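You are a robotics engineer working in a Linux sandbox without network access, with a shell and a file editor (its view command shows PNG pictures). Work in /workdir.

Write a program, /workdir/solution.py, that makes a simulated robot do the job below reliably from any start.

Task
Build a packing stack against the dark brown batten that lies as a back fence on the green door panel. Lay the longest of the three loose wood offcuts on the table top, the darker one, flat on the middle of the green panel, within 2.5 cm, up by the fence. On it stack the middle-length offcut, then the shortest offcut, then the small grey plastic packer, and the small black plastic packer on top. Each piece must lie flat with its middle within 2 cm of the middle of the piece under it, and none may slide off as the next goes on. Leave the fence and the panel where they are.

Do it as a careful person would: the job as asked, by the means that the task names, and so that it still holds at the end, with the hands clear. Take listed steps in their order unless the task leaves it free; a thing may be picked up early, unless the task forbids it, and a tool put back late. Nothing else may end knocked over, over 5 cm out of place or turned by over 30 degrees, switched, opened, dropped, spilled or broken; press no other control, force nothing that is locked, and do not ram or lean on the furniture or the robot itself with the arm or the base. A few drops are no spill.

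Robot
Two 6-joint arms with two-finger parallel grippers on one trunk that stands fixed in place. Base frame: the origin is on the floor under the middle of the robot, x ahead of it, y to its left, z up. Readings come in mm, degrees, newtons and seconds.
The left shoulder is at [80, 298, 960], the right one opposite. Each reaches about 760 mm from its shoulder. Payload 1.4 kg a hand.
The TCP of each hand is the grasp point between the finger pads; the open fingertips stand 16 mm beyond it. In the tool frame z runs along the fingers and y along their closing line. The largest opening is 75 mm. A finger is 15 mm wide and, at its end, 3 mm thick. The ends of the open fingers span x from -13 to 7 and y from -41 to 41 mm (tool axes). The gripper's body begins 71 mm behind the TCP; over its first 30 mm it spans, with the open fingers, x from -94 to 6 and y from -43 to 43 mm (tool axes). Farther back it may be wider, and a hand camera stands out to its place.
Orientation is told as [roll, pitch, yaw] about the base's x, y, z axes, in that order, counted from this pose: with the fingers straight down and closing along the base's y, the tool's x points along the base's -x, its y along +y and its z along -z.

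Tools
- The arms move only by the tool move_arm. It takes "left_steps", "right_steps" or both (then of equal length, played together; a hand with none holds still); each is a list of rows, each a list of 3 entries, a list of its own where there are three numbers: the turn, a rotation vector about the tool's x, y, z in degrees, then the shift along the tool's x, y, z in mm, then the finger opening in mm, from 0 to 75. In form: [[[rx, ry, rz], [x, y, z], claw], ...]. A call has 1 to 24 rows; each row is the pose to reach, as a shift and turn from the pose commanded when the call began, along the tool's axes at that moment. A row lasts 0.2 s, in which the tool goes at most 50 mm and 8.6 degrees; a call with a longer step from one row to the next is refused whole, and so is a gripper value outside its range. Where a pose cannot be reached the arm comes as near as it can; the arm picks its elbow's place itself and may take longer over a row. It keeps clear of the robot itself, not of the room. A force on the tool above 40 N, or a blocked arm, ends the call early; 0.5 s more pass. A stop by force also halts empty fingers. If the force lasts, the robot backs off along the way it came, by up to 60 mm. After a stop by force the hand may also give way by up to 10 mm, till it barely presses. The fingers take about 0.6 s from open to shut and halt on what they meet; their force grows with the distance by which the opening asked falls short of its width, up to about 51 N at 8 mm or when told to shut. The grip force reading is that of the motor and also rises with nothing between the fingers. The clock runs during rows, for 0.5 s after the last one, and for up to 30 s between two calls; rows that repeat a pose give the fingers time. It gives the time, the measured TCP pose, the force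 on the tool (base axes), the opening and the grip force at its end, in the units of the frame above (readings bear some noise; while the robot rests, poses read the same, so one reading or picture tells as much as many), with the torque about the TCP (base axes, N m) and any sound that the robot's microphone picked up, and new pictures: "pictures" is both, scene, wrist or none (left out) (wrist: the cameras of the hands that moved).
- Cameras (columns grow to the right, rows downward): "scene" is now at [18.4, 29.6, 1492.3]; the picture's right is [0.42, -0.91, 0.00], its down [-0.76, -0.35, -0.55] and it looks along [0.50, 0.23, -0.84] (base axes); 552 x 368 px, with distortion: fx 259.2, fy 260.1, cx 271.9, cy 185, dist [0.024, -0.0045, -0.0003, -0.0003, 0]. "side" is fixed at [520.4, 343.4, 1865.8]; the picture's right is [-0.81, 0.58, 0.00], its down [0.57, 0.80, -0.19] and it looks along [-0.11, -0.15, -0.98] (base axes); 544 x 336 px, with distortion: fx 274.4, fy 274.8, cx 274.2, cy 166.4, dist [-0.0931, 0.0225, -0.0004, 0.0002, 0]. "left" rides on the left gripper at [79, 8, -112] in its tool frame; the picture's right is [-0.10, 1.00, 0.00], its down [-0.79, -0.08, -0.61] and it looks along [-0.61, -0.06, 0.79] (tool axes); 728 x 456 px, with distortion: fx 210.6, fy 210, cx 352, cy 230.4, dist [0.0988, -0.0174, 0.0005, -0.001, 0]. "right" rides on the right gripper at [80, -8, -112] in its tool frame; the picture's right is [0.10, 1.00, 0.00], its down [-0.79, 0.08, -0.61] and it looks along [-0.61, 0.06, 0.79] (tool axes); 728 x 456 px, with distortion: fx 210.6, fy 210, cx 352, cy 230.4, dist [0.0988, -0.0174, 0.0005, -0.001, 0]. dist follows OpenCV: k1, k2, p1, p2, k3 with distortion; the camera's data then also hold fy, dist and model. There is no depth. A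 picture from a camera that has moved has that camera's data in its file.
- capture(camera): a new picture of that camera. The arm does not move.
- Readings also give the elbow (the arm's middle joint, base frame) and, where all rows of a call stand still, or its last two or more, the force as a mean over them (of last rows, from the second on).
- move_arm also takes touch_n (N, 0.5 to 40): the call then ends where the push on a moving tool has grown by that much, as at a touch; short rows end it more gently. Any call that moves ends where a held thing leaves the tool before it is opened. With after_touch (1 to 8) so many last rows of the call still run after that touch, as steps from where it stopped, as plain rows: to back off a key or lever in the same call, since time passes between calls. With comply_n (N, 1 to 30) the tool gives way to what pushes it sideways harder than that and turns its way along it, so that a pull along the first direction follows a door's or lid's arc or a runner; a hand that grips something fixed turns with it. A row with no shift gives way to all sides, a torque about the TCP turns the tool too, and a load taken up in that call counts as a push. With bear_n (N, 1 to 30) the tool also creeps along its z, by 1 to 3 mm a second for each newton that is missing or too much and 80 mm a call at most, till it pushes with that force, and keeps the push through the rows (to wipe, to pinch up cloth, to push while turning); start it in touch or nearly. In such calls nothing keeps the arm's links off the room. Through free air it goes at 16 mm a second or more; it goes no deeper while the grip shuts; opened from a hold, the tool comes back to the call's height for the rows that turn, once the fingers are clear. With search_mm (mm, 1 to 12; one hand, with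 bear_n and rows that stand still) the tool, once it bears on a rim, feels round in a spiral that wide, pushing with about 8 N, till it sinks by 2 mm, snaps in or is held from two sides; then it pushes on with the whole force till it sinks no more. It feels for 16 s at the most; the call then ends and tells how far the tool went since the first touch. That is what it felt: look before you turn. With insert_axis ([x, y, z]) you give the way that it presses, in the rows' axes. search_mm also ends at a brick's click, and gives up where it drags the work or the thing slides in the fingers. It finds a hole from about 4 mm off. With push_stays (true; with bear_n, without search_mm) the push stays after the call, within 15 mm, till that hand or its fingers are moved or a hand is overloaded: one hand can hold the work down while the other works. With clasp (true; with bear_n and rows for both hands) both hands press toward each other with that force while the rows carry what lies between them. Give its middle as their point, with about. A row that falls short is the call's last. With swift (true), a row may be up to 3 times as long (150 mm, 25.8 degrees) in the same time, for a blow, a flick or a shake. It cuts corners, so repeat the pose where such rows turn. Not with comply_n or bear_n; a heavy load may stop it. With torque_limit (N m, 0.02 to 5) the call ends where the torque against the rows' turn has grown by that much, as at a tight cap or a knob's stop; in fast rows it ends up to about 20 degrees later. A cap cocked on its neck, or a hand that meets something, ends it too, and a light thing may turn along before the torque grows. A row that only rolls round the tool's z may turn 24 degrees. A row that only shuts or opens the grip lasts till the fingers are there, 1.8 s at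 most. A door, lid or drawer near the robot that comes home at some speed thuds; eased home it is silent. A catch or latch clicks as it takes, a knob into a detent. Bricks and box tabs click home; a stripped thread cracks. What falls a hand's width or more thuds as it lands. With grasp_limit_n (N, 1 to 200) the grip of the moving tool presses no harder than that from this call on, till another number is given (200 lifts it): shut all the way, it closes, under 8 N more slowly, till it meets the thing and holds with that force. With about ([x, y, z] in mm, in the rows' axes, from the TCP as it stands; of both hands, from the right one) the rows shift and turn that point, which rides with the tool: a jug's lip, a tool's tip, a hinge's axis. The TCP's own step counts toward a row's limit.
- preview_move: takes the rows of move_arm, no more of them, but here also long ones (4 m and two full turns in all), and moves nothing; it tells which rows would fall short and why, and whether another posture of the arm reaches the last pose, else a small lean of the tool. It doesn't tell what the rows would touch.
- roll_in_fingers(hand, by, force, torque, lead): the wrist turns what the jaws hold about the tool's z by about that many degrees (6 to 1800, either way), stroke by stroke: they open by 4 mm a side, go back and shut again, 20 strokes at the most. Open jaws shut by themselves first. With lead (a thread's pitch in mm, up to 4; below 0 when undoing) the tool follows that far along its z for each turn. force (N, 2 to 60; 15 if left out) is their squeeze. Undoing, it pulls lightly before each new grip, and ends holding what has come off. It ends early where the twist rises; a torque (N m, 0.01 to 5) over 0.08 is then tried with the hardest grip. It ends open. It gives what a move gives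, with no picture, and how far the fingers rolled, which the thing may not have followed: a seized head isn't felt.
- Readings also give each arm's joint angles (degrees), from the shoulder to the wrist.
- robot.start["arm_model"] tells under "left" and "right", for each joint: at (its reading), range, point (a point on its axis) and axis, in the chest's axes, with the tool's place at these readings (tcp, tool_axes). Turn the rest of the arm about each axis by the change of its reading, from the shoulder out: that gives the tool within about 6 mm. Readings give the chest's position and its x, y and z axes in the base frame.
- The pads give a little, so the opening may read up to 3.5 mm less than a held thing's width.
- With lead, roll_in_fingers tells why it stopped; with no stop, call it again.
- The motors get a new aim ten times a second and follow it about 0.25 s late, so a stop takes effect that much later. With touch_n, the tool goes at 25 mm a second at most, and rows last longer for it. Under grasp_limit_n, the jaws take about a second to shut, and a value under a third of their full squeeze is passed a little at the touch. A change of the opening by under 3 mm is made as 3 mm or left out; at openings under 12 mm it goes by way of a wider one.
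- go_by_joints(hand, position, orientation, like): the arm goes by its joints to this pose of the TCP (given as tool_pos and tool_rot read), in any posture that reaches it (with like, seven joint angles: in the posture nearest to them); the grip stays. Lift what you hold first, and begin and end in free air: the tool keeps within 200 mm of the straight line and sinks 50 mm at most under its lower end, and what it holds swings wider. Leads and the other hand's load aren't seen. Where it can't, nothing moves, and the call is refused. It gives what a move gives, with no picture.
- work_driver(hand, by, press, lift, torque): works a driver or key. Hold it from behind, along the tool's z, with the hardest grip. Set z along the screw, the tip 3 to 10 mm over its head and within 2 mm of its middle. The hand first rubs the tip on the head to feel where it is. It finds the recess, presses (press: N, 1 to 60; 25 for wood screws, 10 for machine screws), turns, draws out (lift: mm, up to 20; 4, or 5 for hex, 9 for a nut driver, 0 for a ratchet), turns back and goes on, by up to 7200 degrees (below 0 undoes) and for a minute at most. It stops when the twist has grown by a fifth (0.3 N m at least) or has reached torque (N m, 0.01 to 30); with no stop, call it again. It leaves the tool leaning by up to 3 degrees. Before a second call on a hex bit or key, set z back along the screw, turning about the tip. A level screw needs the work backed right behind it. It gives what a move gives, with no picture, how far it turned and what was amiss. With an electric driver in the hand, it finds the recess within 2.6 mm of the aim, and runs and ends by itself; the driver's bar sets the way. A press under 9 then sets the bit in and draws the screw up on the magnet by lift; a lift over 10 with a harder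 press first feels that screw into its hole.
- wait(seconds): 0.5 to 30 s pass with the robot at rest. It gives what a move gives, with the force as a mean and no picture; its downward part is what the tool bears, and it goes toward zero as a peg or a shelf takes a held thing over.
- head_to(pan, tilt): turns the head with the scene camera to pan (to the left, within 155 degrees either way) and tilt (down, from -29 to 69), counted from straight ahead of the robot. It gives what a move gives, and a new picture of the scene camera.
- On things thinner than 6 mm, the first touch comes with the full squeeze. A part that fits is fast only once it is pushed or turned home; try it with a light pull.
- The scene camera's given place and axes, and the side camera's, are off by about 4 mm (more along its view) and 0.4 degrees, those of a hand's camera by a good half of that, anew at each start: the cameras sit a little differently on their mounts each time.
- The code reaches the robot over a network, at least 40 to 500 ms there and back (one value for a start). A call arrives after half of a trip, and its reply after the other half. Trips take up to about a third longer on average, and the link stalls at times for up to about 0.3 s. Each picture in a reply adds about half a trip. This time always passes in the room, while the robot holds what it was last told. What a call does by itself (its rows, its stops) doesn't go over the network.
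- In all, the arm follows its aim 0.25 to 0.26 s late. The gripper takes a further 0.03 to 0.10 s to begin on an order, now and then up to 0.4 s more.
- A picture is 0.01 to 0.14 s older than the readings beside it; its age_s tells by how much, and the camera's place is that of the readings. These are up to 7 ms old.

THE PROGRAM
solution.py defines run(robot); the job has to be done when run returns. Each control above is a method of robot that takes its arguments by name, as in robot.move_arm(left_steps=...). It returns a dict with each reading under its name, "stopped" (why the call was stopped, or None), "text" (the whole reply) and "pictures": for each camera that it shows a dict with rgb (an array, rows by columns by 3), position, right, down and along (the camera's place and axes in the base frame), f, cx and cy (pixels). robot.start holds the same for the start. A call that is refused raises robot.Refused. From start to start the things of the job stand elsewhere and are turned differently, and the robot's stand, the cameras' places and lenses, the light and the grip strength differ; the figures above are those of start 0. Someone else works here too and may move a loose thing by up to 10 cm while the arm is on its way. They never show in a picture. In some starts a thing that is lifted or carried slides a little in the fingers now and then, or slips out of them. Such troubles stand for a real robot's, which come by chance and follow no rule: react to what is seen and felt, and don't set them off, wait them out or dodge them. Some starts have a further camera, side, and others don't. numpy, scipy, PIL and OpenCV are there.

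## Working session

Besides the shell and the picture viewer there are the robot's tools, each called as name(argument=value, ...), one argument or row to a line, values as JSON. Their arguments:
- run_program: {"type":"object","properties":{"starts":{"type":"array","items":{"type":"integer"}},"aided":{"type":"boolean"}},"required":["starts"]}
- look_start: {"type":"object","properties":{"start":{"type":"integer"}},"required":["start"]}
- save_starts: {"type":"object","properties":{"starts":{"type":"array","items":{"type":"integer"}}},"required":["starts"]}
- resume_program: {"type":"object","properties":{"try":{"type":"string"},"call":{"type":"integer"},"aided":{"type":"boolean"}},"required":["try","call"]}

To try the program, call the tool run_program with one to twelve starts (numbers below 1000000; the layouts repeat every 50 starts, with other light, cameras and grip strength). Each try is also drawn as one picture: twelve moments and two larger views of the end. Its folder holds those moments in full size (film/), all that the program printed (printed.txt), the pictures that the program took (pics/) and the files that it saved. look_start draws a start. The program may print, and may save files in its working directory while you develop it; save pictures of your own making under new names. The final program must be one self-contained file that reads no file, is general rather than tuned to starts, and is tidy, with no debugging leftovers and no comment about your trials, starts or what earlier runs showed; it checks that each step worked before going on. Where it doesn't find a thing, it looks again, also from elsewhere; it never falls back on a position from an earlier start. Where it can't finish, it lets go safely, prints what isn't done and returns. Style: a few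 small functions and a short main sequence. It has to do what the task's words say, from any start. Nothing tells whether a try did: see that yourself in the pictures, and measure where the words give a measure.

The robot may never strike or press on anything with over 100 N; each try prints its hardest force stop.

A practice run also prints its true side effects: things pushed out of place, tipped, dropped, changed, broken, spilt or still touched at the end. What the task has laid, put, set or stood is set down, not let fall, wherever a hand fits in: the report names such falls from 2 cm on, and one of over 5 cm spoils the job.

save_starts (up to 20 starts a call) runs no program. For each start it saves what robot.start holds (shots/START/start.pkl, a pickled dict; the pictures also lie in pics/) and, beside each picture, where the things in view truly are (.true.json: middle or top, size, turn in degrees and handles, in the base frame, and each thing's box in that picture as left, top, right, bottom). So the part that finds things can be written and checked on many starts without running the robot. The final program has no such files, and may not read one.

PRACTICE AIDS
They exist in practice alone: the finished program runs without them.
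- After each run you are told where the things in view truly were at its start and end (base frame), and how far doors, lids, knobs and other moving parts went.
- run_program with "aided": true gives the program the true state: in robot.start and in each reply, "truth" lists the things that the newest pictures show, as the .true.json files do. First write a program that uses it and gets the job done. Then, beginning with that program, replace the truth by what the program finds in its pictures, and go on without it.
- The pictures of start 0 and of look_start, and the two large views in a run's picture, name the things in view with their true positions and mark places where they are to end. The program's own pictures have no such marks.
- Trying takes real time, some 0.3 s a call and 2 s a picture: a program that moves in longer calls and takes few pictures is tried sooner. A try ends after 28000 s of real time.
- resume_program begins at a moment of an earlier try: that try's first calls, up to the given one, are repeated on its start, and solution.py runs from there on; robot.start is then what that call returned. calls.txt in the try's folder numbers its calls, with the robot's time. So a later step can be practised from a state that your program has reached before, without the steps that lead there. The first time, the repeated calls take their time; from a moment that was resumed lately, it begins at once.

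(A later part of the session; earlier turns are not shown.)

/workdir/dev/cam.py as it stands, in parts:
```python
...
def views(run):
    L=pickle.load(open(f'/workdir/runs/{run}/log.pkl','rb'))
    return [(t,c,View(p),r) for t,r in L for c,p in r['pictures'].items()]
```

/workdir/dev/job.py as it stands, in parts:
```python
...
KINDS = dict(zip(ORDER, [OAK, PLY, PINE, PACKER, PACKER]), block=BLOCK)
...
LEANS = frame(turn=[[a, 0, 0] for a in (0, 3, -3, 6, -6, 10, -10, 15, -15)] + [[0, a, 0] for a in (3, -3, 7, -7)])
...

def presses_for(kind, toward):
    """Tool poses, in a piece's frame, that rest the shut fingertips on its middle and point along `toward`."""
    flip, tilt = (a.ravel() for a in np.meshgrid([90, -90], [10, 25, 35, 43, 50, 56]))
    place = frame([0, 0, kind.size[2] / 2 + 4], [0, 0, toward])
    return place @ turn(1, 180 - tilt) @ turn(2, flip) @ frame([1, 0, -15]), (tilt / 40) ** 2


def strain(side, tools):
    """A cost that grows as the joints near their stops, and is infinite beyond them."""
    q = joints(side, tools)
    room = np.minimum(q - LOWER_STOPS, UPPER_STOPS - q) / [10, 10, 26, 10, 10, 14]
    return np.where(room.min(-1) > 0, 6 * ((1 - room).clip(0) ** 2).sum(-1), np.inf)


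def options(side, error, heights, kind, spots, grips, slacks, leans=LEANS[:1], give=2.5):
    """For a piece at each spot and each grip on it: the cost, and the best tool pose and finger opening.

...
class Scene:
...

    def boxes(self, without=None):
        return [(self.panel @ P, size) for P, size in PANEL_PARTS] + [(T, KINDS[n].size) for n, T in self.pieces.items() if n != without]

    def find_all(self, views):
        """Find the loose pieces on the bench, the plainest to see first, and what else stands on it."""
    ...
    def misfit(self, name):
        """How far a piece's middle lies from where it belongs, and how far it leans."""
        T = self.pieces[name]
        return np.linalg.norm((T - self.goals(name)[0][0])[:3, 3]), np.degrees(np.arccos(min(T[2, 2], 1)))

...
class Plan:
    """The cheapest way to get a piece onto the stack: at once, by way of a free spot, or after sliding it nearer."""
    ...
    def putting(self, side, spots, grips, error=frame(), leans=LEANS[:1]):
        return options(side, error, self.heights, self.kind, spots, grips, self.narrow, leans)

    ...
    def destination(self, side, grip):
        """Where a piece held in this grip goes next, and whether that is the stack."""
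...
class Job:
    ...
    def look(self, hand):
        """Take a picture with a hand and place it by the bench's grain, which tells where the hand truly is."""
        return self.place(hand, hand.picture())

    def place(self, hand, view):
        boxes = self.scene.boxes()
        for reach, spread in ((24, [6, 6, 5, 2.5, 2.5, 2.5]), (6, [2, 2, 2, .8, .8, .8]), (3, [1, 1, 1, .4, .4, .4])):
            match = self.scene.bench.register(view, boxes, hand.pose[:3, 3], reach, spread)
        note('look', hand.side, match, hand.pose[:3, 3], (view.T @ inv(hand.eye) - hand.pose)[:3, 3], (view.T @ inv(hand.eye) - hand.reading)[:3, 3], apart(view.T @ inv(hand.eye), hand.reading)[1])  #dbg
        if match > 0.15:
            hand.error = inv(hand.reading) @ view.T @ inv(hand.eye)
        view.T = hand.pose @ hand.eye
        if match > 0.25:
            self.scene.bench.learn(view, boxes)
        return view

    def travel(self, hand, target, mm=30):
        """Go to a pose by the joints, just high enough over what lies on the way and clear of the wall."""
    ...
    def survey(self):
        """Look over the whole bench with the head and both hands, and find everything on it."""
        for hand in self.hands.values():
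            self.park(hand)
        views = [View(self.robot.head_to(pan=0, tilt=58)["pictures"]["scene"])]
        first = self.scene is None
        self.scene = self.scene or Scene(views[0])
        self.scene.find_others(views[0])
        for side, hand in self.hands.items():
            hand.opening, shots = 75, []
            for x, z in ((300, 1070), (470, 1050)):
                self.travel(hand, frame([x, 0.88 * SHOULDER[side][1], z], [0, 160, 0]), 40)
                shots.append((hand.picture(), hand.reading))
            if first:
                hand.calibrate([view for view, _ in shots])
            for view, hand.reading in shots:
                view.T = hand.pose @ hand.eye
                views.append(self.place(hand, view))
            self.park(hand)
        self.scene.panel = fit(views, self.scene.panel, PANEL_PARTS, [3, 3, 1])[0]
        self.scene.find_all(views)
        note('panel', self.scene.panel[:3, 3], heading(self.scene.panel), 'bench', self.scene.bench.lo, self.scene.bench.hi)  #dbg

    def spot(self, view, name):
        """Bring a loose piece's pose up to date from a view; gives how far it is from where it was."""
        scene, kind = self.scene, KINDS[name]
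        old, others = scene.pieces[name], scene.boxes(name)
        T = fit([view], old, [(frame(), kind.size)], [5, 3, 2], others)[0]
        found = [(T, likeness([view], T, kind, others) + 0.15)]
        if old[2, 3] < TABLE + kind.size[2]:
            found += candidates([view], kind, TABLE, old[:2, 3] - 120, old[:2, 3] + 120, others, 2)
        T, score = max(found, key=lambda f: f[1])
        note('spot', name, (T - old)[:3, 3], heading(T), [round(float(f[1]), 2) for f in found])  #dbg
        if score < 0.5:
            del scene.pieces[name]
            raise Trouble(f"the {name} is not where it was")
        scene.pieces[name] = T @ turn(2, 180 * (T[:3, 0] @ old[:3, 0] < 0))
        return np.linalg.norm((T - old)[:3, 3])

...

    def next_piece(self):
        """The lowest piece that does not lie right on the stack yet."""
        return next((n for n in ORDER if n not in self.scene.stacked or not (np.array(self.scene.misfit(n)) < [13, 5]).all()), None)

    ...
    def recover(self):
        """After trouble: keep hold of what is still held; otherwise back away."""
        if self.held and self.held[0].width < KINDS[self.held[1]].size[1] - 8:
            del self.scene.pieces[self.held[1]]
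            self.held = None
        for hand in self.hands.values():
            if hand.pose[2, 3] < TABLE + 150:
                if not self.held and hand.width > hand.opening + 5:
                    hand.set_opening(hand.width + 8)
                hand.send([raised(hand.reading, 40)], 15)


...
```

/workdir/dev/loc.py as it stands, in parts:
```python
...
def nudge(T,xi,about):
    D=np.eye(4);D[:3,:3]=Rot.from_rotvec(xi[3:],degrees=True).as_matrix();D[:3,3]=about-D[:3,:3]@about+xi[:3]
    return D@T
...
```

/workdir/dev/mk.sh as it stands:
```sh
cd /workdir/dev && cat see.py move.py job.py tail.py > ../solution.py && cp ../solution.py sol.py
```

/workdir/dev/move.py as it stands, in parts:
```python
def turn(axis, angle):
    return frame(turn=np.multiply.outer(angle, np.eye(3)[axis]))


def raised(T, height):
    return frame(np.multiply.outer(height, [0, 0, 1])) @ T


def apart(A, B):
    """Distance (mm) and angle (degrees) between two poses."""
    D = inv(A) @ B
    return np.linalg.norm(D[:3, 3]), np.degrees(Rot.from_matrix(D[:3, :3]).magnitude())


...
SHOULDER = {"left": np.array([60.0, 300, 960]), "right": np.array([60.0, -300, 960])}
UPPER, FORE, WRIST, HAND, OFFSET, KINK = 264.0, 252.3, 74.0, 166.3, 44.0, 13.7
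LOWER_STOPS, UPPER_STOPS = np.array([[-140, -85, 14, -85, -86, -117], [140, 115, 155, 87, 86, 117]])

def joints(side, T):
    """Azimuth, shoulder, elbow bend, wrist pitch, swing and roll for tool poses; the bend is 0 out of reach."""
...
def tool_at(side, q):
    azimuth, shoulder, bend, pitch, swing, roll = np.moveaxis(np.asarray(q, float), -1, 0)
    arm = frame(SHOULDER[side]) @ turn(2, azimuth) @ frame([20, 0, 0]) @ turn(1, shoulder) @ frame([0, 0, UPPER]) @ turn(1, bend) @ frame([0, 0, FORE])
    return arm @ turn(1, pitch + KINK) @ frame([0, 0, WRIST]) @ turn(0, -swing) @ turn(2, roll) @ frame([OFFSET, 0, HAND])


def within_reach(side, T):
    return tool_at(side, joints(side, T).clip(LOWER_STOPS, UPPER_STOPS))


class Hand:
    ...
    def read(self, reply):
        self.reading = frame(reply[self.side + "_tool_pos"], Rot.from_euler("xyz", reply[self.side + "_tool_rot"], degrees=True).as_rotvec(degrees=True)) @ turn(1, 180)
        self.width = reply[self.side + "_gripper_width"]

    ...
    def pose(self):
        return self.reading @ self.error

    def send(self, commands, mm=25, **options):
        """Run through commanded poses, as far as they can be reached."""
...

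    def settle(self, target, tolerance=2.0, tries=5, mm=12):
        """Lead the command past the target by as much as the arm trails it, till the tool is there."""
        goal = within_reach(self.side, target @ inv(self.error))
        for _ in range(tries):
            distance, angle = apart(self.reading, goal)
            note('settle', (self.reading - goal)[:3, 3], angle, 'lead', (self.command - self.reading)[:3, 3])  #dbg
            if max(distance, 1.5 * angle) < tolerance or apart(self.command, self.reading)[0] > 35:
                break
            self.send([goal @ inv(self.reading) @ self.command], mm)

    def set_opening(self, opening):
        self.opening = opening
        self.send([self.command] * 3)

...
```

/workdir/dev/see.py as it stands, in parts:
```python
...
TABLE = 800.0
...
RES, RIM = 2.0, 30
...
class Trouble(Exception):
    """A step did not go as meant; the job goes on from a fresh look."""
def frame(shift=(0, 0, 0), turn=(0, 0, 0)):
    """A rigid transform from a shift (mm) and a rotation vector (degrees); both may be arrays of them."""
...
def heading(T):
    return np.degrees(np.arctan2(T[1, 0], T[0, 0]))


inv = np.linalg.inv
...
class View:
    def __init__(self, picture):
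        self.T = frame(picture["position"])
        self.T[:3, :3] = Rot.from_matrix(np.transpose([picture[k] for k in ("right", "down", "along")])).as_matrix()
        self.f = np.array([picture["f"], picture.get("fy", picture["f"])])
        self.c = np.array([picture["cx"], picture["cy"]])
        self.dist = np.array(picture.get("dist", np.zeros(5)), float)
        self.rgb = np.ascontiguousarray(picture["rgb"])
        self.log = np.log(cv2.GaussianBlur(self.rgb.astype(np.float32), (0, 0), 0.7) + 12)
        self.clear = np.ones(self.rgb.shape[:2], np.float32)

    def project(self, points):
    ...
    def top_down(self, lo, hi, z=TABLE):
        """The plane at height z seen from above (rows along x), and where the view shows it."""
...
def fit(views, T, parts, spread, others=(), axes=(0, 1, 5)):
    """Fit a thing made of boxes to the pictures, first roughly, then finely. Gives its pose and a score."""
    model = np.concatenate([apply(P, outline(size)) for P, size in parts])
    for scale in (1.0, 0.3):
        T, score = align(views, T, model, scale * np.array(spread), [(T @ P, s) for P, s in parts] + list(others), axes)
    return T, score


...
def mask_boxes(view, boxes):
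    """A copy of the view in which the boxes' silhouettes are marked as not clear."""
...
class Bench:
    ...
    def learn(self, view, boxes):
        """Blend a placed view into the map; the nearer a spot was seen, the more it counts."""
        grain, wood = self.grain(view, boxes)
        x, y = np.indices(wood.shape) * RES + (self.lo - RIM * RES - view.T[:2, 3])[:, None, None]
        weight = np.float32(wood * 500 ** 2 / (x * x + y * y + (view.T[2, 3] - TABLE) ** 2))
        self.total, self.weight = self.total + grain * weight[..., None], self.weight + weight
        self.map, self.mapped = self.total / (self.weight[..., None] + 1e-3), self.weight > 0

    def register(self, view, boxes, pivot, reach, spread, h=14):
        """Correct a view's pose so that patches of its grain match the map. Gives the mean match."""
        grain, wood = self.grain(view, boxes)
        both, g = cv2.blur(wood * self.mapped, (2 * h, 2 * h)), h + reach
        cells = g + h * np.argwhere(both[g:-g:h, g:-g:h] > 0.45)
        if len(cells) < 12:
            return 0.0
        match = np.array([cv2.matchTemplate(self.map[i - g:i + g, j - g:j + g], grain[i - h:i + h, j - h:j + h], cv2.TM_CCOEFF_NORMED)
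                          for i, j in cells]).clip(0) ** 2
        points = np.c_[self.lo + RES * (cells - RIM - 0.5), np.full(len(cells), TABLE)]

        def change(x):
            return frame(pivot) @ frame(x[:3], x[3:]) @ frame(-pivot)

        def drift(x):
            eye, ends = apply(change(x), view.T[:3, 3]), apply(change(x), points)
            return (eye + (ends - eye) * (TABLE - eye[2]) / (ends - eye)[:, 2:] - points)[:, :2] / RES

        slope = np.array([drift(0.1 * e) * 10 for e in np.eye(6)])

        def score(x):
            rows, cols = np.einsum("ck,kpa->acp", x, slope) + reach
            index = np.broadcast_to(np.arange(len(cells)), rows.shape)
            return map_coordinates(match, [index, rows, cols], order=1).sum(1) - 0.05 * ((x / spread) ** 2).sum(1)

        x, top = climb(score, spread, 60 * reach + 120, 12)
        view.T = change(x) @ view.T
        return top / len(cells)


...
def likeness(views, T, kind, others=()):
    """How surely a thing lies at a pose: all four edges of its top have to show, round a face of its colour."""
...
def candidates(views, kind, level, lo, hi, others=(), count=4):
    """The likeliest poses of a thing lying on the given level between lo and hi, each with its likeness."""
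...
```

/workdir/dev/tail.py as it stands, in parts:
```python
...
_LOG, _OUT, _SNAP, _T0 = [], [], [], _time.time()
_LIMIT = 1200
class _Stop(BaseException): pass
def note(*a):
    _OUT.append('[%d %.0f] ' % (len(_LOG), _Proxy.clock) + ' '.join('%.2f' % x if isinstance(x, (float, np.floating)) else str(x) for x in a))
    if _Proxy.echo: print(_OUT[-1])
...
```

View /workdir/v/a.png

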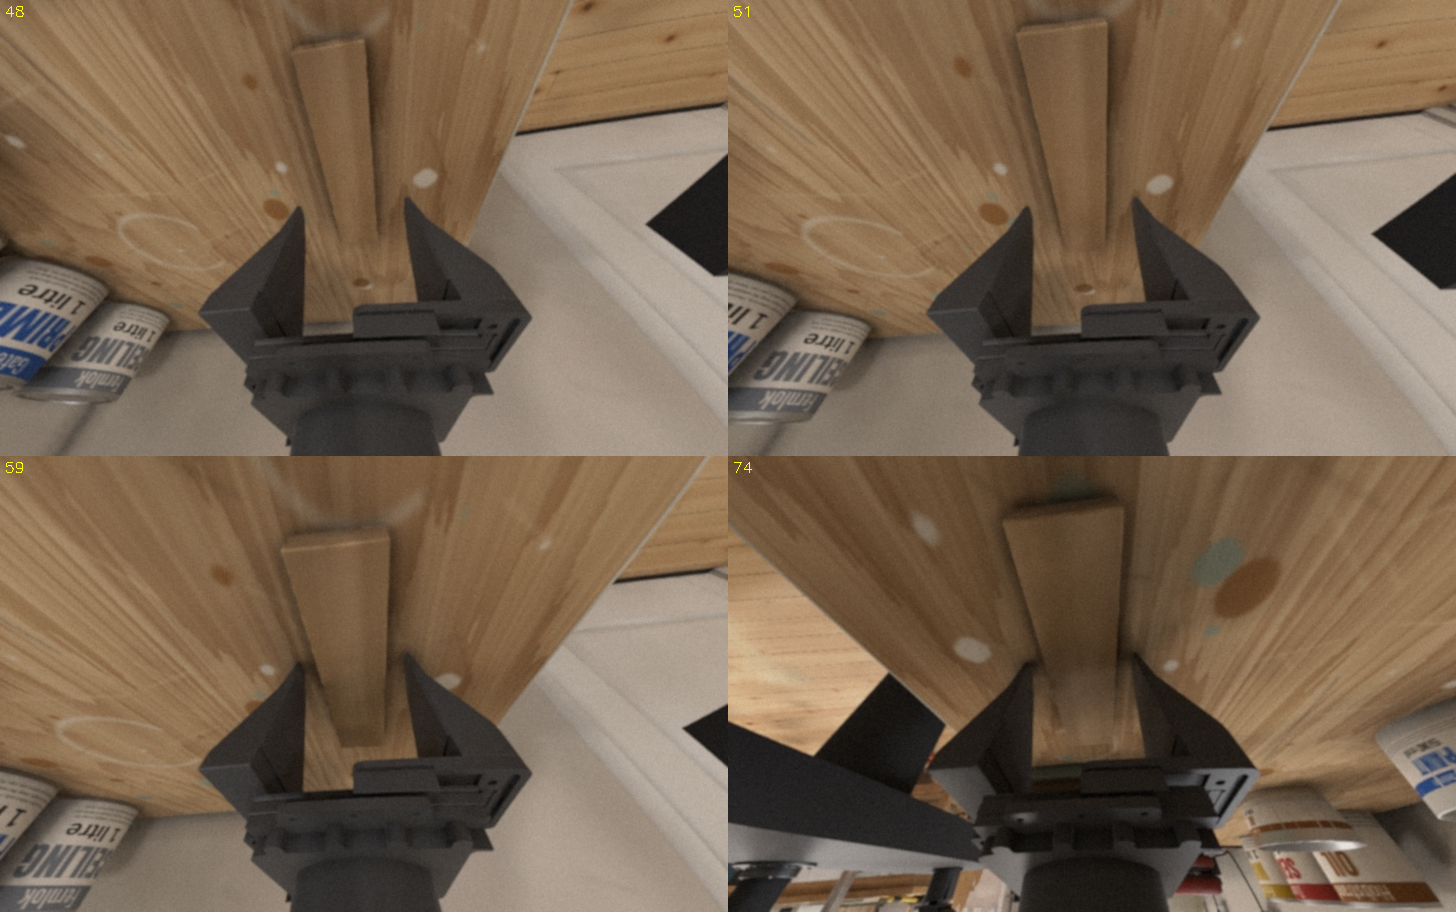

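```bash
cd /workdir/dev; export OMP_NUM_THREADS=1 OPENBLAS_NUM_THREADS=1; cp see.py see_v1.py; cp job.py job_v1.py; cp move.py move_v1.py; python3 - <<'E'
import re
def sub(s,a,b):
    assert s.count(a)==1,(s.count(a),a); return s.replace(a,b)
def block(s,start,end,new):
    i=s.index(start); j=s.index(end,i); return s[:i]+new+s[j:]
s=open('see.py').read()
s=sub(s,'''        match = np.array([cv2.matchTemplate(self.map[i - g:i + g, j - g:j + g], grain[i - h:i + h, j - h:j + h], cv2.TM_CCOEFF_NORMED)
                          for i, j in cells]).clip(0) ** 2
''','''        match = [cv2.matchTemplate(self.map[i - g:i + g, j - g:j + g], grain[i - h:i + h, j - h:j + h], cv2.TM_CCOEFF_NORMED) for i, j in cells]
        match = np.array([cv2.resize(m, (49, 49), interpolation=cv2.INTER_CUBIC) for m in match]).clip(0) ** 2
''')
s=sub(s,'''np.einsum("ck,kpa->acp", x, slope) + reach''','''np.einsum("ck,kpa->acp", x, slope) * 49 / (2 * reach + 1) + 24''')
s=sub(s,'''    def register(self''','''    def shows_bare(self, view, box, boxes):
        """How well the map matches the view where a box would hide the bench: 0 if a thing is really there."""
        grain, wood = self.grain(view, boxes)
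        where = (wood > 0) & self.mapped & ~np.pad(mask_boxes(view, [box]).top_down(self.lo, self.hi)[1], RIM)
        a, b = grain[where], self.map[where]
        return max((a * b).sum() / (np.sqrt((a * a).sum() * (b * b).sum()) + 3), 0)

    def register(self''')
open('see.py','w').write(s)

s=open('move.py').read()
s=sub(s,'''LOWER_STOPS, UPPER''','''FRICTION = np.array([0.12, 0.7, 0.35, 0.15, 0.15, 0.15])
LOWER_STOPS, UPPER''')
s=block(s,"    def settle(","    def set_opening",'''    def nudge(self, target, mm=12):
        """Go straight to a pose nearby. Each joint is led by what it trails now, or by its friction if it has to turn back."""
        now, goal = joints(self.side, np.array([self.reading, within_reach(self.side, target @ inv(self.error))]))
        lead, way = joints(self.side, self.command) - now, goal - now
        lead += (FRICTION - np.sign(way) * lead).clip(0) * (way / 0.4).clip(-1, 1)
        self.send(tool_at(self.side, [now + lead, goal + lead]), mm)

    @property
    def reach(self):
        return np.linalg.norm(self.reading[:2, 3] - SHOULDER[self.side][:2])

    @property
    def bears(self):
        """Whether the tool stays farther above its command than friction explains."""
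        return (self.reading - self.command)[2, 3] > 6 + self.reach / 55

    def settle(self, target, tolerance=2.0, tries=5, mm=12):
        """Nudge the tool till it is at the target or rests on something."""
        for _ in range(tries):
            distance, angle = apart(self.pose, target)
            note('settle', (self.pose - target)[:3, 3], angle, 'lead', (self.command - self.reading)[:3, 3])  #dbg
            if max(distance, 1.5 * angle) < tolerance or apart(self.command, self.reading)[0] > 30 or self.bears and self.pose[2, 3] > target[2, 3]:
                break
            self.nudge(target, mm)

    def relax(self):
        """Stop pushing on anything."""
        self.send([self.reading])

    def rise(self, height):
        self.nudge(raised(self.pose, height), 10)

''')
open('move.py','w').write(s)

s=open('job.py').read()
s=block(s,"def presses_for","def strain",'''def presses_for(kind, toward):
    """Tool poses, in a piece's frame, that point the shut fingers along `toward` and hook its far edge or rest on its middle."""
    hook, flip, tilt = (a.ravel() for a in np.meshgrid([1, 0], [90, -90], [10, 25, 35, 43, 50, 56]))
    side = round(toward / 90)
    place = turn(2, np.where(hook, 90 * side, toward)) @ frame(np.outer(hook, [kind.size[side % 2] / 2 + 8, 0, 0]) + [0, 0, kind.size[2] / 2 + 4])
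    return place @ turn(1, 180 - tilt) @ turn(2, flip) @ frame([1, 0, -15]), (tilt / 45) ** 2 + 3 * (1 - hook)


def gripped(T):
    """A piece's pose in the tool frame once the fingers have centred and squared it."""
    T = frame(turn=np.degrees(np.cross(T[:3, 1], [0, np.sign(T[1, 1]), 0]))) @ T
    T[1, 3] = 0
    return T


''')
s=sub(s,'''        if match > 0.25:
            self.scene.bench.learn(view, boxes)
        return view
''','''        view.placed = match > 0.25
        return view
''')
s=sub(s,'''                views.append(self.place(hand, view))
''','''                views.append(self.place(hand, view))
                self.scene.learn(view)
''')
s=sub(s,'''        self.scene.find_all(views)
''','''        self.scene.find_all(views)
        if first:
            self.scene.bench.total = self.scene.bench.weight = 0
            for view in views:
                self.scene.learn(view)
''')
s=sub(s,'''    def boxes(self, without''','''    def learn(self, view):
        if view.placed:
            self.bench.learn(view, self.boxes())

    def boxes(self, without''')
s=block(s,"    def spot(","    def next_piece",'''    def spot(self, view, name, close=False, reach=120):
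        """Bring a loose piece's pose up to date from a view; gives how far it is from where it was."""
        scene, kind = self.scene, KINDS[name]
        old, others = scene.pieces[name], scene.boxes(name)
        T = fit([view], old, [(frame(), kind.size)], [4, 3, 2][close:], others, (0, 1, 5)[close:])[0]
        found = [(T, likeness([view], T, kind, others) + 0.1)]
        if old[2, 3] < TABLE + kind.size[2]:
            for T, score in candidates([view], kind, TABLE, old[:2, 3] - reach, old[:2, 3] + reach, others, 3):
                if np.linalg.norm((T - old)[:2, 3]) > (15 if close else 5) or abs(T[:3, 0] @ old[:3, 1]) > 0.1:
                    bare = scene.bench.shows_bare(view, (T, kind.size), scene.boxes())
                    note('  far', (T - old)[:2, 3], heading(T), score, bare)  #dbg
                    found.append((T, score * (1 - bare)))
        T, score = max(found, key=lambda f: f[1])
        note('spot', name, (T - old)[:3, 3], heading(T), [round(float(f[1]), 2) for f in found])  #dbg
        if score < 0.6:
            del scene.pieces[name]
            raise Trouble(f"the {name} is not where it was")
        scene.pieces[name] = T @ turn(2, 180 * (T[:3, 0] @ old[:3, 0] < 0))
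        scene.learn(view)
        return np.linalg.norm((T - old)[:3, 3])

    def approach(self, hand, name, move, aim):
        """Bring the hand just over a piece, looking on the way that the piece stays put. Gives the pose to go down to."""
        def aimed(error):
            cost, tool, opening = (a[0, 0] for a in aim(hand.side, self.scene.pieces[name][None], move.grip[None], error, LEANS[:7]))
            note('aim', cost, tool[:3, 3], opening)  #dbg
            if not np.isfinite(cost):
                raise Trouble(f"no room to reach the {name}")
            hand.opening = opening
            return tool

        over = 0 if move.end is not None else KINDS[name].size[2]
        self.travel(hand, raised(aimed(frame()), over + 50))
        for close, height, limit in ((False, over + 22, 30), (True, over + 6, 10)):
            if self.spot(self.look(hand), name, close) > limit:
                raise Trouble(f"the {name} has moved")
            tool = aimed(hand.error)
            hand.settle(raised(tool, height), 2.5 if hand.opening > KINDS[name].size[1] + 12 else 1.5)
        return tool

    def take(self, hand, name, move, plan):
        """Grip a piece, with the fingertips just off the bench, and lift it."""
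        kind, tool = KINDS[name], self.approach(hand, name, move, plan.taking)
        hand.settle(raised(tool, 3), 3, 2, 8)
        if self.spot(self.look(hand), name, True) > 8:
            raise Trouble(f"the {name} has moved")
        hand.settle(tool, 1.5, 4, 8)
        note('grasp at', (hand.pose - tool)[:3, 3], apart(hand.pose, tool)[1])  #dbg
        if (hand.pose - tool)[2, 3] > kind.size[2] / 2:
            raise Trouble(f"the fingers do not get down beside the {name}")
        hand.relax()
        hand.set_opening(0)
        note('width', hand.width)  #dbg
        if not -5 < hand.width - kind.size[1] < 6:
            raise Trouble(f"the fingers missed the {name}")
        self.held = hand, name, inv(gripped(inv(hand.pose) @ self.scene.pieces[name]))
        if name in self.scene.stacked:
            self.scene.stacked.remove(name)
        self.look_at_load()  #dbg
        hand.rise(30)

    def look_at_load(self):
        """Look with the hand that holds a piece, and measure how the piece sits in its fingers."""
        hand, name, grip = self.held
        kind = KINDS[name]
        if hand.width < kind.size[1] - 8:
            raise Trouble(f"the {name} slipped out")
        self.scene.pieces[name] = hand.pose @ inv(grip)
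        view = self.look(hand)
        T = self.scene.pieces[name] = hand.pose @ inv(grip)
        F = fit([view], T, [(frame(), kind.size)], [6, 3, 3], axes=(0, 2, 4))[0]
        note('load', (inv(T) @ F)[:3, 3], Rot.from_matrix((inv(T) @ F)[:3, :3]).as_rotvec(degrees=True)[1], likeness([view], T, kind), likeness([view], F, kind))  #dbg
        self.scene.learn(view)
        return self.held[2]

    def put(self):
        """Carry the held piece to the stack, or to a spot where it can be taken anew, and set it down."""
        hand, name, _ = self.held
        grip = self.look_at_load()
        plan = Plan(self.scene, name)
        end, on_stack = plan.destination(hand.side, grip)
        note('destination', end[:3, 3], heading(end), on_stack)  #dbg

        def aimed(error):
            cost, tool, opening = (a[0, 0] for a in plan.putting(hand.side, end[None], self.held[2][None], error, LEANS))
            note('aim', cost, tool[:3, 3], opening)  #dbg
            if not np.isfinite(cost):
                raise Trouble(f"no room to lay the {name} down")
            return tool, opening

        self.travel(hand, raised(aimed(frame())[0], 38), 22)
        for height in (18, 6):
            self.look_at_load()
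            tool, opening = aimed(hand.error)
            hand.settle(raised(tool, height), 1.8)
        hand.settle(raised(tool, -2), 1.5, 3, 6)
        note('release at', (hand.pose - tool)[:3, 3], apart(hand.pose, tool)[1], hand.bears)  #dbg
        self.scene.pieces[name] = frame([*(hand.pose @ inv(self.held[2]))[:2, 3], end[2, 3]], [0, 0, heading(end)])
        self.release(opening)
        self.spot(self.look(hand), name)
        if on_stack:
            self.scene.stacked.append(name)
            note('MISFIT', name, *self.scene.misfit(name), self.scene.pieces[name][:3, 3])  #dbg

    def release(self, opening):
        hand, self.held = self.held[0], None
        hand.relax()
        hand.set_opening(opening)
        hand.rise(65)

    def slide(self, hand, name, move, plan):
        """Press the shut fingertips on a piece and draw it along the bench."""
        tool = self.approach(hand, name, move, plan.pressing)
        start = self.scene.pieces[name]
        way = (move.end - start)[:3, 3] * [1, 1, 0]
        hand.send([raised(hand.command, -14 - hand.reach ** 2 / 12000)], 8)
        note('pressed', (hand.pose - tool)[:3, 3], 'way', way)  #dbg
        for _ in range(2):
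            hand.send([frame((way - (hand.pose - tool)[:3, 3]) * [1, 1, 0]) @ hand.command], 10)
        note('pulled', (hand.pose - tool)[:3, 3])  #dbg
        self.scene.pieces[name] = frame([*(hand.pose - tool)[:2, 3], 0]) @ start
        hand.relax()
        hand.rise(75)
        self.spot(self.look(hand), name, reach=max(120, np.linalg.norm(way) + 20))

''')
s=sub(s,"hand.send([raised(hand.reading, 40)], 15)","hand.relax()\n                hand.rise(40)")
open('job.py','w').write(s)
s=open('see.py').read()
s=sub(s,"        self.clear = np.ones(self.rgb.shape[:2], np.float32)\n","        self.clear, self.placed = np.ones(self.rgb.shape[:2], np.float32), True\n")
open('see.py','w').write(s)
E
sh mk.sh; python3 t_plan.py 0 6 8 19 20 22 26 29
```

```text
 0 | L-10(2) | L-19(3) | L36(4) | rdrag100(8) L29(3) | rdrag160(10) L29(4) 2s
 6 | L29(4) | L29(5) | L36(3) | rdrag60(8) R43(3) | rdrag179(10) R43(3) 1s
 8 | L20(1) | L9(0) | R0(0) | R0(0) | rdrag179(7) R0(0) 1s
19 | ldrag80(11) R43(5) | ldrag159(14) L43(7) | R36(4) | rdrag160(10) R43(3) | rdrag199(14) R43(6) 2s
20 | L20(2) | L20(1) | R0(0) | rdrag140(6) R0(0) | rdrag200(10) R0(2) 1s
22 | L29(3) | ldrag60(7) L36(2) | R20(1) | R20(1) | rdrag200(9) R20(1) 1s
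26 | L29(2) | ldrag100(8) L36(2) | R9(0) | rdrag20(100) R20(11) | R9(0) 2s
29 | L0(1) | ldrag119(6) L9(0) | R20(1) | R29(2) | rdrag160(7) R20(1) 2sTraceback (most recent call last):
  File "<stdin>", line 24, in <module>
  File "<stdin>", line 3, in sub
AssertionError: (2, 'LOWER_STOPS, UPPER')
```

```bash
grep -rl "def presses_for(kind, toward)" /tmp 2>/dev/null | head; ls -t /tmp/bash_jobs.$UID | head -3; ls /tmp/bash_jobs.$UID/$(ls -t /tmp/bash_jobs.$UID | sed -n 2p)
```

```text
f6c63b490e74
f6c63b490e74
```

```bash
cd /workdir/dev; export OMP_NUM_THREADS=1 OPENBLAS_NUM_THREADS=1; cat > ed.py <<'E'
"""Editing helpers: failures are reported, the rest is still applied."""
class F:
    def __init__(s,p): s.p=p; s.t=open(p).read()
    def __enter__(s): return s
    def __exit__(s,*a): open(s.p,'w').write(s.t)
    def sub(s,a,b):
        if s.t.count(a)!=1: print('SUB FAILED',s.p,s.t.count(a),a[:70]); return
        s.t=s.t.replace(a,b)
    def block(s,start,end,new):
        try: i=s.t.index(start); j=s.t.index(end,i+1) if end else len(s.t)
        except ValueError: print('BLOCK FAILED',s.p,start,end); open('failed_block.txt','a').write(new); return
        s.t=s.t[:i]+new+s.t[j:]
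E
python3 - <<'E'
from ed import F
with F('see.py') as s:
    s.sub("        self.clear = np.ones(self.rgb.shape[:2], np.float32)\n","        self.clear, self.placed = np.ones(self.rgb.shape[:2], np.float32), True\n")
with F('move.py') as s:
    s.sub('''LOWER_STOPS, UPPER_STOPS = ''','''FRICTION = np.array([0.12, 0.7, 0.35, 0.15, 0.15, 0.15])
LOWER_STOPS, UPPER_STOPS = ''')
    s.block("    def settle(","    def set_opening",'''    def nudge(self, target, mm=12):
        """Go straight to a pose nearby. Each joint is led by what it trails now, or by its friction if it has to turn back."""
        now, goal = joints(self.side, np.array([self.reading, within_reach(self.side, target @ inv(self.error))]))
        lead, way = joints(self.side, self.command) - now, goal - now
        lead += (FRICTION - np.sign(way) * lead).clip(0) * (way / 0.4).clip(-1, 1)
        self.send(tool_at(self.side, [now + lead, goal + lead]), mm)

    @property
    def reach(self):
        return np.linalg.norm(self.reading[:2, 3] - SHOULDER[self.side][:2])

    @property
    def bears(self):
        """Whether the tool stays farther above its command than friction explains."""
        return (self.reading - self.command)[2, 3] > 6 + self.reach / 55

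    def settle(self, target, tolerance=2.0, tries=5, mm=12):
        """Nudge the tool till it is at the target or rests on something."""
        for _ in range(tries):
            distance, angle = apart(self.pose, target)
            note('settle', (self.pose - target)[:3, 3], angle, 'lead', (self.command - self.reading)[:3, 3])  #dbg
            if max(distance, 1.5 * angle) < tolerance or apart(self.command, self.reading)[0] > 30 or self.bears and self.pose[2, 3] > target[2, 3]:
                break
            self.nudge(target, mm)

    def relax(self):
        """Stop pushing on anything."""
        self.send([self.reading])

    def rise(self, height):
        self.nudge(raised(self.pose, height), 10)

''')
with F('job.py') as s:
    s.block("def presses_for","def strain",'''def presses_for(kind, toward):
    """Tool poses, in a piece's frame, that point the shut fingers along `toward` and hook its far edge or rest on its middle."""
    hook, flip, tilt = (a.ravel() for a in np.meshgrid([1, 0], [90, -90], [10, 25, 35, 43, 50, 56]))
    side = round(toward / 90)
    place = turn(2, np.where(hook, 90 * side, toward)) @ frame(np.outer(hook, [kind.size[side % 2] / 2 + 8, 0, 0]) + [0, 0, kind.size[2] / 2 + 4])
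    return place @ turn(1, 180 - tilt) @ turn(2, flip) @ frame([1, 0, -15]), (tilt / 45) ** 2 + 3 * (1 - hook)


def gripped(T):
    """A piece's pose in the tool frame once the fingers have centred and squared it."""
    T = frame(turn=np.degrees(np.cross(T[:3, 1], [0, np.sign(T[1, 1]), 0]))) @ T
    T[1, 3] = 0
    return T


''')
    s.sub('''        if match > 0.25:
            self.scene.bench.learn(view, boxes)
        return view
''','''        view.placed = match > 0.25
        return view
''')
    s.sub('''                views.append(self.place(hand, view))
''','''                views.append(self.place(hand, view))
                self.scene.learn(view)
''')
    s.sub('''        self.scene.find_all(views)
''','''        self.scene.find_all(views)
        if first:
            self.scene.bench.total = self.scene.bench.weight = 0
            for view in views:
                self.scene.learn(view)
''')
    s.sub('''    def boxes(self, without''','''    def learn(self, view):
        if view.placed:
            self.bench.learn(view, self.boxes())

    def boxes(self, without''')
    s.block("    def spot(","    def next_piece",'''    def spot(self, view, name, close=False, reach=120):
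        """Bring a loose piece's pose up to date from a view; gives how far it is from where it was."""
        scene, kind = self.scene, KINDS[name]
        old, others = scene.pieces[name], scene.boxes(name)
        T = fit([view], old, [(frame(), kind.size)], [4, 3, 2][close:], others, (0, 1, 5)[close:])[0]
        found = [(T, likeness([view], T, kind, others) + 0.1)]
        if old[2, 3] < TABLE + kind.size[2]:
            for T, score in candidates([view], kind, TABLE, old[:2, 3] - reach, old[:2, 3] + reach, others, 3):
                if np.linalg.norm((T - old)[:2, 3]) > (15 if close else 5) or abs(T[:3, 0] @ old[:3, 1]) > 0.1:
                    bare = scene.bench.shows_bare(view, (T, kind.size), scene.boxes())
                    note('  far', (T - old)[:2, 3], heading(T), score, bare)  #dbg
                    found.append((T, score * (1 - bare)))
        T, score = max(found, key=lambda f: f[1])
        note('spot', name, (T - old)[:3, 3], heading(T), [round(float(f[1]), 2) for f in found])  #dbg
        if score < 0.6:
            del scene.pieces[name]
            raise Trouble(f"the {name} is not where it was")
        scene.pieces[name] = T @ turn(2, 180 * (T[:3, 0] @ old[:3, 0] < 0))
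        scene.learn(view)
        return np.linalg.norm((T - old)[:3, 3])

    def approach(self, hand, name, move, aim):
        """Bring the hand just over a piece, looking on the way that the piece stays put. Gives the pose to go down to."""
        def aimed(error):
            cost, tool, opening = (a[0, 0] for a in aim(hand.side, self.scene.pieces[name][None], move.grip[None], error, LEANS[:7]))
            note('aim', cost, tool[:3, 3], opening)  #dbg
            if not np.isfinite(cost):
                raise Trouble(f"no room to reach the {name}")
            hand.opening = opening
            return tool

        over = 0 if move.end is not None else KINDS[name].size[2]
        self.travel(hand, raised(aimed(frame()), over + 50))
        for close, height, limit in ((False, over + 22, 30), (True, over + 6, 10)):
            if self.spot(self.look(hand), name, close) > limit:
                raise Trouble(f"the {name} has moved")
            tool = aimed(hand.error)
            hand.settle(raised(tool, height), 2.5 if hand.opening > KINDS[name].size[1] + 12 else 1.5)
        return tool

    def take(self, hand, name, move, plan):
        """Grip a piece, with the fingertips just off the bench, and lift it."""
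        kind, tool = KINDS[name], self.approach(hand, name, move, plan.taking)
        hand.settle(raised(tool, 3), 3, 2, 8)
        if self.spot(self.look(hand), name, True) > 8:
            raise Trouble(f"the {name} has moved")
        hand.settle(tool, 1.5, 4, 8)
        note('grasp at', (hand.pose - tool)[:3, 3], apart(hand.pose, tool)[1])  #dbg
        if (hand.pose - tool)[2, 3] > kind.size[2] / 2:
            raise Trouble(f"the fingers do not get down beside the {name}")
        hand.relax()
        hand.set_opening(0)
        note('width', hand.width)  #dbg
        if not -5 < hand.width - kind.size[1] < 6:
            raise Trouble(f"the fingers missed the {name}")
        self.held = hand, name, inv(gripped(inv(hand.pose) @ self.scene.pieces[name]))
        if name in self.scene.stacked:
            self.scene.stacked.remove(name)
        self.look_at_load()  #dbg
        hand.rise(30)

    def look_at_load(self):
        """Look with the hand that holds a piece, and measure how the piece sits in its fingers."""
        hand, name, grip = self.held
        kind = KINDS[name]
        if hand.width < kind.size[1] - 8:
            raise Trouble(f"the {name} slipped out")
        self.scene.pieces[name] = hand.pose @ inv(grip)
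        view = self.look(hand)
        T = self.scene.pieces[name] = hand.pose @ inv(grip)
        F = fit([view], T, [(frame(), kind.size)], [6, 3, 3], axes=(0, 2, 4))[0]
        note('load', (inv(T) @ F)[:3, 3], Rot.from_matrix((inv(T) @ F)[:3, :3]).as_rotvec(degrees=True)[1], likeness([view], T, kind), likeness([view], F, kind))  #dbg
        self.scene.learn(view)
        return self.held[2]

    def put(self):
        """Carry the held piece to the stack, or to a spot where it can be taken anew, and set it down."""
        hand, name, _ = self.held
        grip = self.look_at_load()
        plan = Plan(self.scene, name)
        end, on_stack = plan.destination(hand.side, grip)
        note('destination', end[:3, 3], heading(end), on_stack)  #dbg

        def aimed(error):
            cost, tool, opening = (a[0, 0] for a in plan.putting(hand.side, end[None], self.held[2][None], error, LEANS))
            note('aim', cost, tool[:3, 3], opening)  #dbg
            if not np.isfinite(cost):
                raise Trouble(f"no room to lay the {name} down")
            return tool, opening

        self.travel(hand, raised(aimed(frame())[0], 38), 22)
        for height in (18, 6):
            self.look_at_load()
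            tool, opening = aimed(hand.error)
            hand.settle(raised(tool, height), 1.8)
        hand.settle(raised(tool, -2), 1.5, 3, 6)
        note('release at', (hand.pose - tool)[:3, 3], apart(hand.pose, tool)[1], hand.bears)  #dbg
        self.scene.pieces[name] = frame([*(hand.pose @ inv(self.held[2]))[:2, 3], end[2, 3]], [0, 0, heading(end)])
        self.release(opening)
        self.spot(self.look(hand), name)
        if on_stack:
            self.scene.stacked.append(name)
            note('MISFIT', name, *self.scene.misfit(name), self.scene.pieces[name][:3, 3])  #dbg

    def release(self, opening):
        hand, self.held = self.held[0], None
        hand.relax()
        hand.set_opening(opening)
        hand.rise(65)

    def slide(self, hand, name, move, plan):
        """Press the shut fingertips on a piece and draw it along the bench."""
        tool = self.approach(hand, name, move, plan.pressing)
        start = self.scene.pieces[name]
        way = (move.end - start)[:3, 3] * [1, 1, 0]
        hand.send([raised(hand.command, -14 - hand.reach ** 2 / 12000)], 8)
        note('pressed', (hand.pose - tool)[:3, 3], 'way', way)  #dbg
        for _ in range(2):
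            hand.send([frame((way - (hand.pose - tool)[:3, 3]) * [1, 1, 0]) @ hand.command], 10)
        note('pulled', (hand.pose - tool)[:3, 3])  #dbg
        self.scene.pieces[name] = frame([*(hand.pose - tool)[:2, 3], 0]) @ start
        hand.relax()
        hand.rise(75)
        self.spot(self.look(hand), name, reach=max(120, np.linalg.norm(way) + 20))

''')
    s.sub("hand.send([raised(hand.reading, 40)], 15)","hand.relax()\n                hand.rise(40)")
E
grep -c shows_bare see.py; sh mk.sh; python3 t_plan.py 0 6 8 19 20 22 26 29
```

```text
1
 0 | L-10(2) | L-19(3) | L36(4) | rdrag100(8) L29(3) | rdrag160(13) L29(4) 2s
 6 | L29(4) | L29(5) | L36(3) | rdrag60(8) R43(3) | rdrag179(10) R43(3) 2s
 8 | L20(1) | L9(0) | R0(0) | R0(0) | rdrag179(7) R0(0) 1s
19 | ldrag80(11) R43(5) | ldrag159(14) L43(7) | R36(4) | rdrag160(10) R43(3) | rdrag199(17) R43(6) 2s
20 | L20(2) | L20(1) | R0(0) | rdrag140(6) R0(0) | rdrag200(12) R0(2) 1s
22 | L29(3) | ldrag60(7) L36(2) | R20(1) | R20(1) | rdrag200(10) R20(1) 1s
26 | L29(2) | ldrag100(8) L36(2) | R9(0) | rdrag20(100) R20(11) | R9(0) 2s
29 | L0(1) | ldrag119(6) L9(0) | R20(1) | R29(2) | rdrag160(7) R20(1) 2s
```

```bash
cd /workdir/dev; sed -i 's/_LIMIT = 1200/_LIMIT = 2400/' tail.py; sh mk.sh
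```

```text
(no output)
```

run_program(
  starts=[3,8,19,20],
  aided=true,
)

```text
start 3: the program ran to its end; ended at 347 s after 158 calls; force stops 0; side effects: none; picture: runs/012_start3/film.png
truly, at the start (base frame, mm): oak offcut middle [395.0, 339.0, 809.0], turned -90.0 degrees; small door middle [464.0, 64.0, 808.0], turned 2.0 degrees; plywood offcut middle [463.0, 320.0, 809.0], turned -90.0 degrees; pine offcut middle [428.0, -319.0, 809.0], turned -90.0 degrees; packer middle [502.0, -188.0, 805.0], turned -90.0 degrees; packer middle [556.0, -296.0, 805.0], turned -90.0 degrees; first old screw head middle [362.0, 121.0, 851.0], turned to -0.0 degrees (shut 0.0, open 360.0); old batten middle [462.0, 125.0, 833.0], turned 2.0 degrees; sanding block middle [404.0, -460.0, 815.0], turned -160.0 degrees
truly, at the end (base frame, mm): oak offcut middle [463.0, 66.0, 825.0], turned -178.0 degrees; small door middle [464.0, 64.0, 808.0], turned 2.0 degrees; plywood offcut middle [461.0, 66.0, 844.0], turned -178.0 degrees; pine offcut middle [453.0, 58.0, 863.0], turned 2.0 degrees; packer middle [450.0, -12.0, 821.0], turned -138.0 degrees; packer middle [556.0, -296.0, 805.0], turned -90.0 degrees; old batten middle [462.0, 125.0, 833.0], turned 2.0 degrees; second old screw head middle [562.0, 128.0, 851.0], turned to 0.0 degrees (shut 0.0, open 360.0); pot of worktop oil middle [750.0, 0.0, 833.0], turned -90.0 degrees; paint pot middle [780.0, 220.0, 833.0], turned -90.0 degrees; sanding block middle [404.0, -460.0, 815.0], turned -160.0 degrees
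truly, parts that move: first old screw head turns from 0 (shut) to 360 (open) degrees: -0 at the start, -0 to -0 on the way, 0 at the end; second old screw head turns from 0 (shut) to 360 (open) degrees: -0 at the start, -0 to -0 on the way, 0 at the end
the long offcut is not where it was
the grey packer is not where it was
                                                             ~~~~~~~~~~~~~~~~~^^^
  File "solution.py", line 641, in misfit
    T = self.pieces[name]
        ~~~~~~~~~~~^^^^^^
KeyError: 'grey packer'

start 8: the program ran to its end; ended at 424 s after 192 calls; force stops 0; side effects: none; picture: runs/012_start8/film.png
truly, at the start (base frame, mm): oak offcut middle [344.0, 304.0, 809.0], turned -90.0 degrees; small door middle [396.0, -55.0, 808.0], turned 80.0 degrees; plywood offcut middle [438.0, 211.0, 809.0], turned -90.0 degrees; pine offcut middle [296.0, -298.0, 809.0], turned -90.0 degrees; packer middle [511.0, -457.0, 805.0], turned -90.0 degrees; packer middle [719.0, -402.0, 805.0], turned -90.0 degrees; second old screw head middle [354.0, 54.0, 851.0], turned to -0.0 degrees (shut 0.0, open 360.0); first old screw head middle [318.0, -143.0, 851.0], turned to -0.0 degrees (shut 0.0, open 360.0); old batten middle [336.0, -44.0, 833.0], turned 80.0 degrees; sanding block middle [400.0, -553.0, 815.0], turned -160.0 degrees
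truly, at the end (base frame, mm): oak offcut middle [391.0, -57.0, 825.0], turned 80.0 degrees; small door middle [396.0, -55.0, 808.0], turned 80.0 degrees; plywood offcut middle [389.0, -54.0, 844.0], turned 80.0 degrees; pine offcut middle [390.0, -56.0, 863.0], turned -101.0 degrees; packer middle [387.0, -58.0, 878.0], turned -101.0 degrees; packer middle [386.0, -57.0, 888.0], turned -101.0 degrees
truly, parts that move: second old screw head turns from 0 (shut) to 360 (open) degrees: -0 at the start, -0 to -0 on the way, 0 at the end; first old screw head turns from 0 (shut) to 360 (open) degrees: -0 at the start, -0 to -0 on the way, 0 at the end
The stack is built.

start 19: the program ran to its end; ended at 382 s after 95 calls; force stops 0; side effects: none; picture: runs/012_start19/film.png
truly, at the start (base frame, mm): oak offcut middle [554.0, 216.0, 809.0], turned -90.0 degrees; small door middle [643.0, -26.0, 808.0], turned 13.0 degrees; plywood offcut middle [700.0, 335.0, 809.0], turned -90.0 degrees; pine offcut middle [515.0, -300.0, 809.0], turned -90.0 degrees; packer middle [703.0, -367.0, 805.0], turned -90.0 degrees; packer middle [778.0, -312.0, 805.0], turned -90.0 degrees; back door lever middle [-11.0, 586.0, 1021.0], turned to -0.0 degrees (shut 0.0, open 40.0); old batten middle [629.0, 33.0, 833.0], turned 13.0 degrees; sanding block middle [600.0, -508.0, 815.0], turned -160.0 degrees
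truly, at the end (base frame, mm): oak offcut middle [553.0, 215.0, 809.0], turned -90.0 degrees; small door middle [643.0, -26.0, 808.0], turned 13.0 degrees; plywood offcut middle [700.0, 335.0, 809.0], turned -90.0 degrees; pine offcut middle [515.0, -300.0, 809.0], turned -90.0 degrees; packer middle [703.0, -367.0, 805.0], turned -90.0 degrees; packer middle [778.0, -312.0, 805.0], turned -90.0 degrees
truly, parts that move: back door lever turns from 0 (shut) to 40 (open) degrees: -0 at the start, -0 to -0 on the way, -0 at the end; first old screw head turns from 0 (shut) to 360 (open) degrees: 0 at the start, 0 to 0 on the way, 0 at the end
the long offcut is not where it was
the long offcut is not where it was
the long offcut is not where it was
the long offcut is not where it was
Not done: the long offcut and what goes on it.

start 20: the program ran to its end; ended at 675 s after 282 calls; force stops 0; side effects: none; picture: runs/012_start20/film.png
truly, at the start (base frame, mm): oak offcut middle [455.0, 305.0, 809.0], turned -90.0 degrees; small door middle [473.0, -49.0, 808.0], turned 109.0 degrees; plywood offcut middle [530.0, 236.0, 809.0], turned -90.0 degrees; pine offcut middle [364.0, -331.0, 809.0], turned -90.0 degrees; packer middle [686.0, -257.0, 805.0], turned -90.0 degrees; packer middle [780.0, -256.0, 805.0], turned -90.0 degrees; first old screw head middle [449.0, -164.0, 851.0], turned to 0.0 degrees (shut 0.0, open 360.0); old batten middle [415.0, -69.0, 833.0], turned 109.0 degrees; second old screw head middle [382.0, 25.0, 851.0], turned to 0.0 degrees (shut 0.0, open 360.0)
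truly, at the end (base frame, mm): oak offcut middle [468.0, -48.0, 825.0], turned 109.0 degrees; small door middle [473.0, -49.0, 808.0], turned 109.0 degrees; plywood offcut middle [471.0, -54.0, 844.0], turned 109.0 degrees; pine offcut middle [468.0, -52.0, 863.0], turned 109.0 degrees; packer middle [467.0, -52.0, 878.0], turned -71.0 degrees; packer middle [463.0, -51.0, 888.0], turned -71.0 degrees; first old screw head middle [423.0, -169.0, 851.0], turned to 0.0 degrees (shut 0.0, open 360.0)
truly, parts that move: first old screw head turns from 0 (shut) to 360 (open) degrees: 0 at the start, 0 to 0 on the way, 0 at the end; second old screw head turns from 0 (shut) to 360 (open) degrees: 0 at the start, 0 to 0 on the way, 0 at the end
the middle offcut is not where it was
the middle offcut is not where it was
The stack is built.
```

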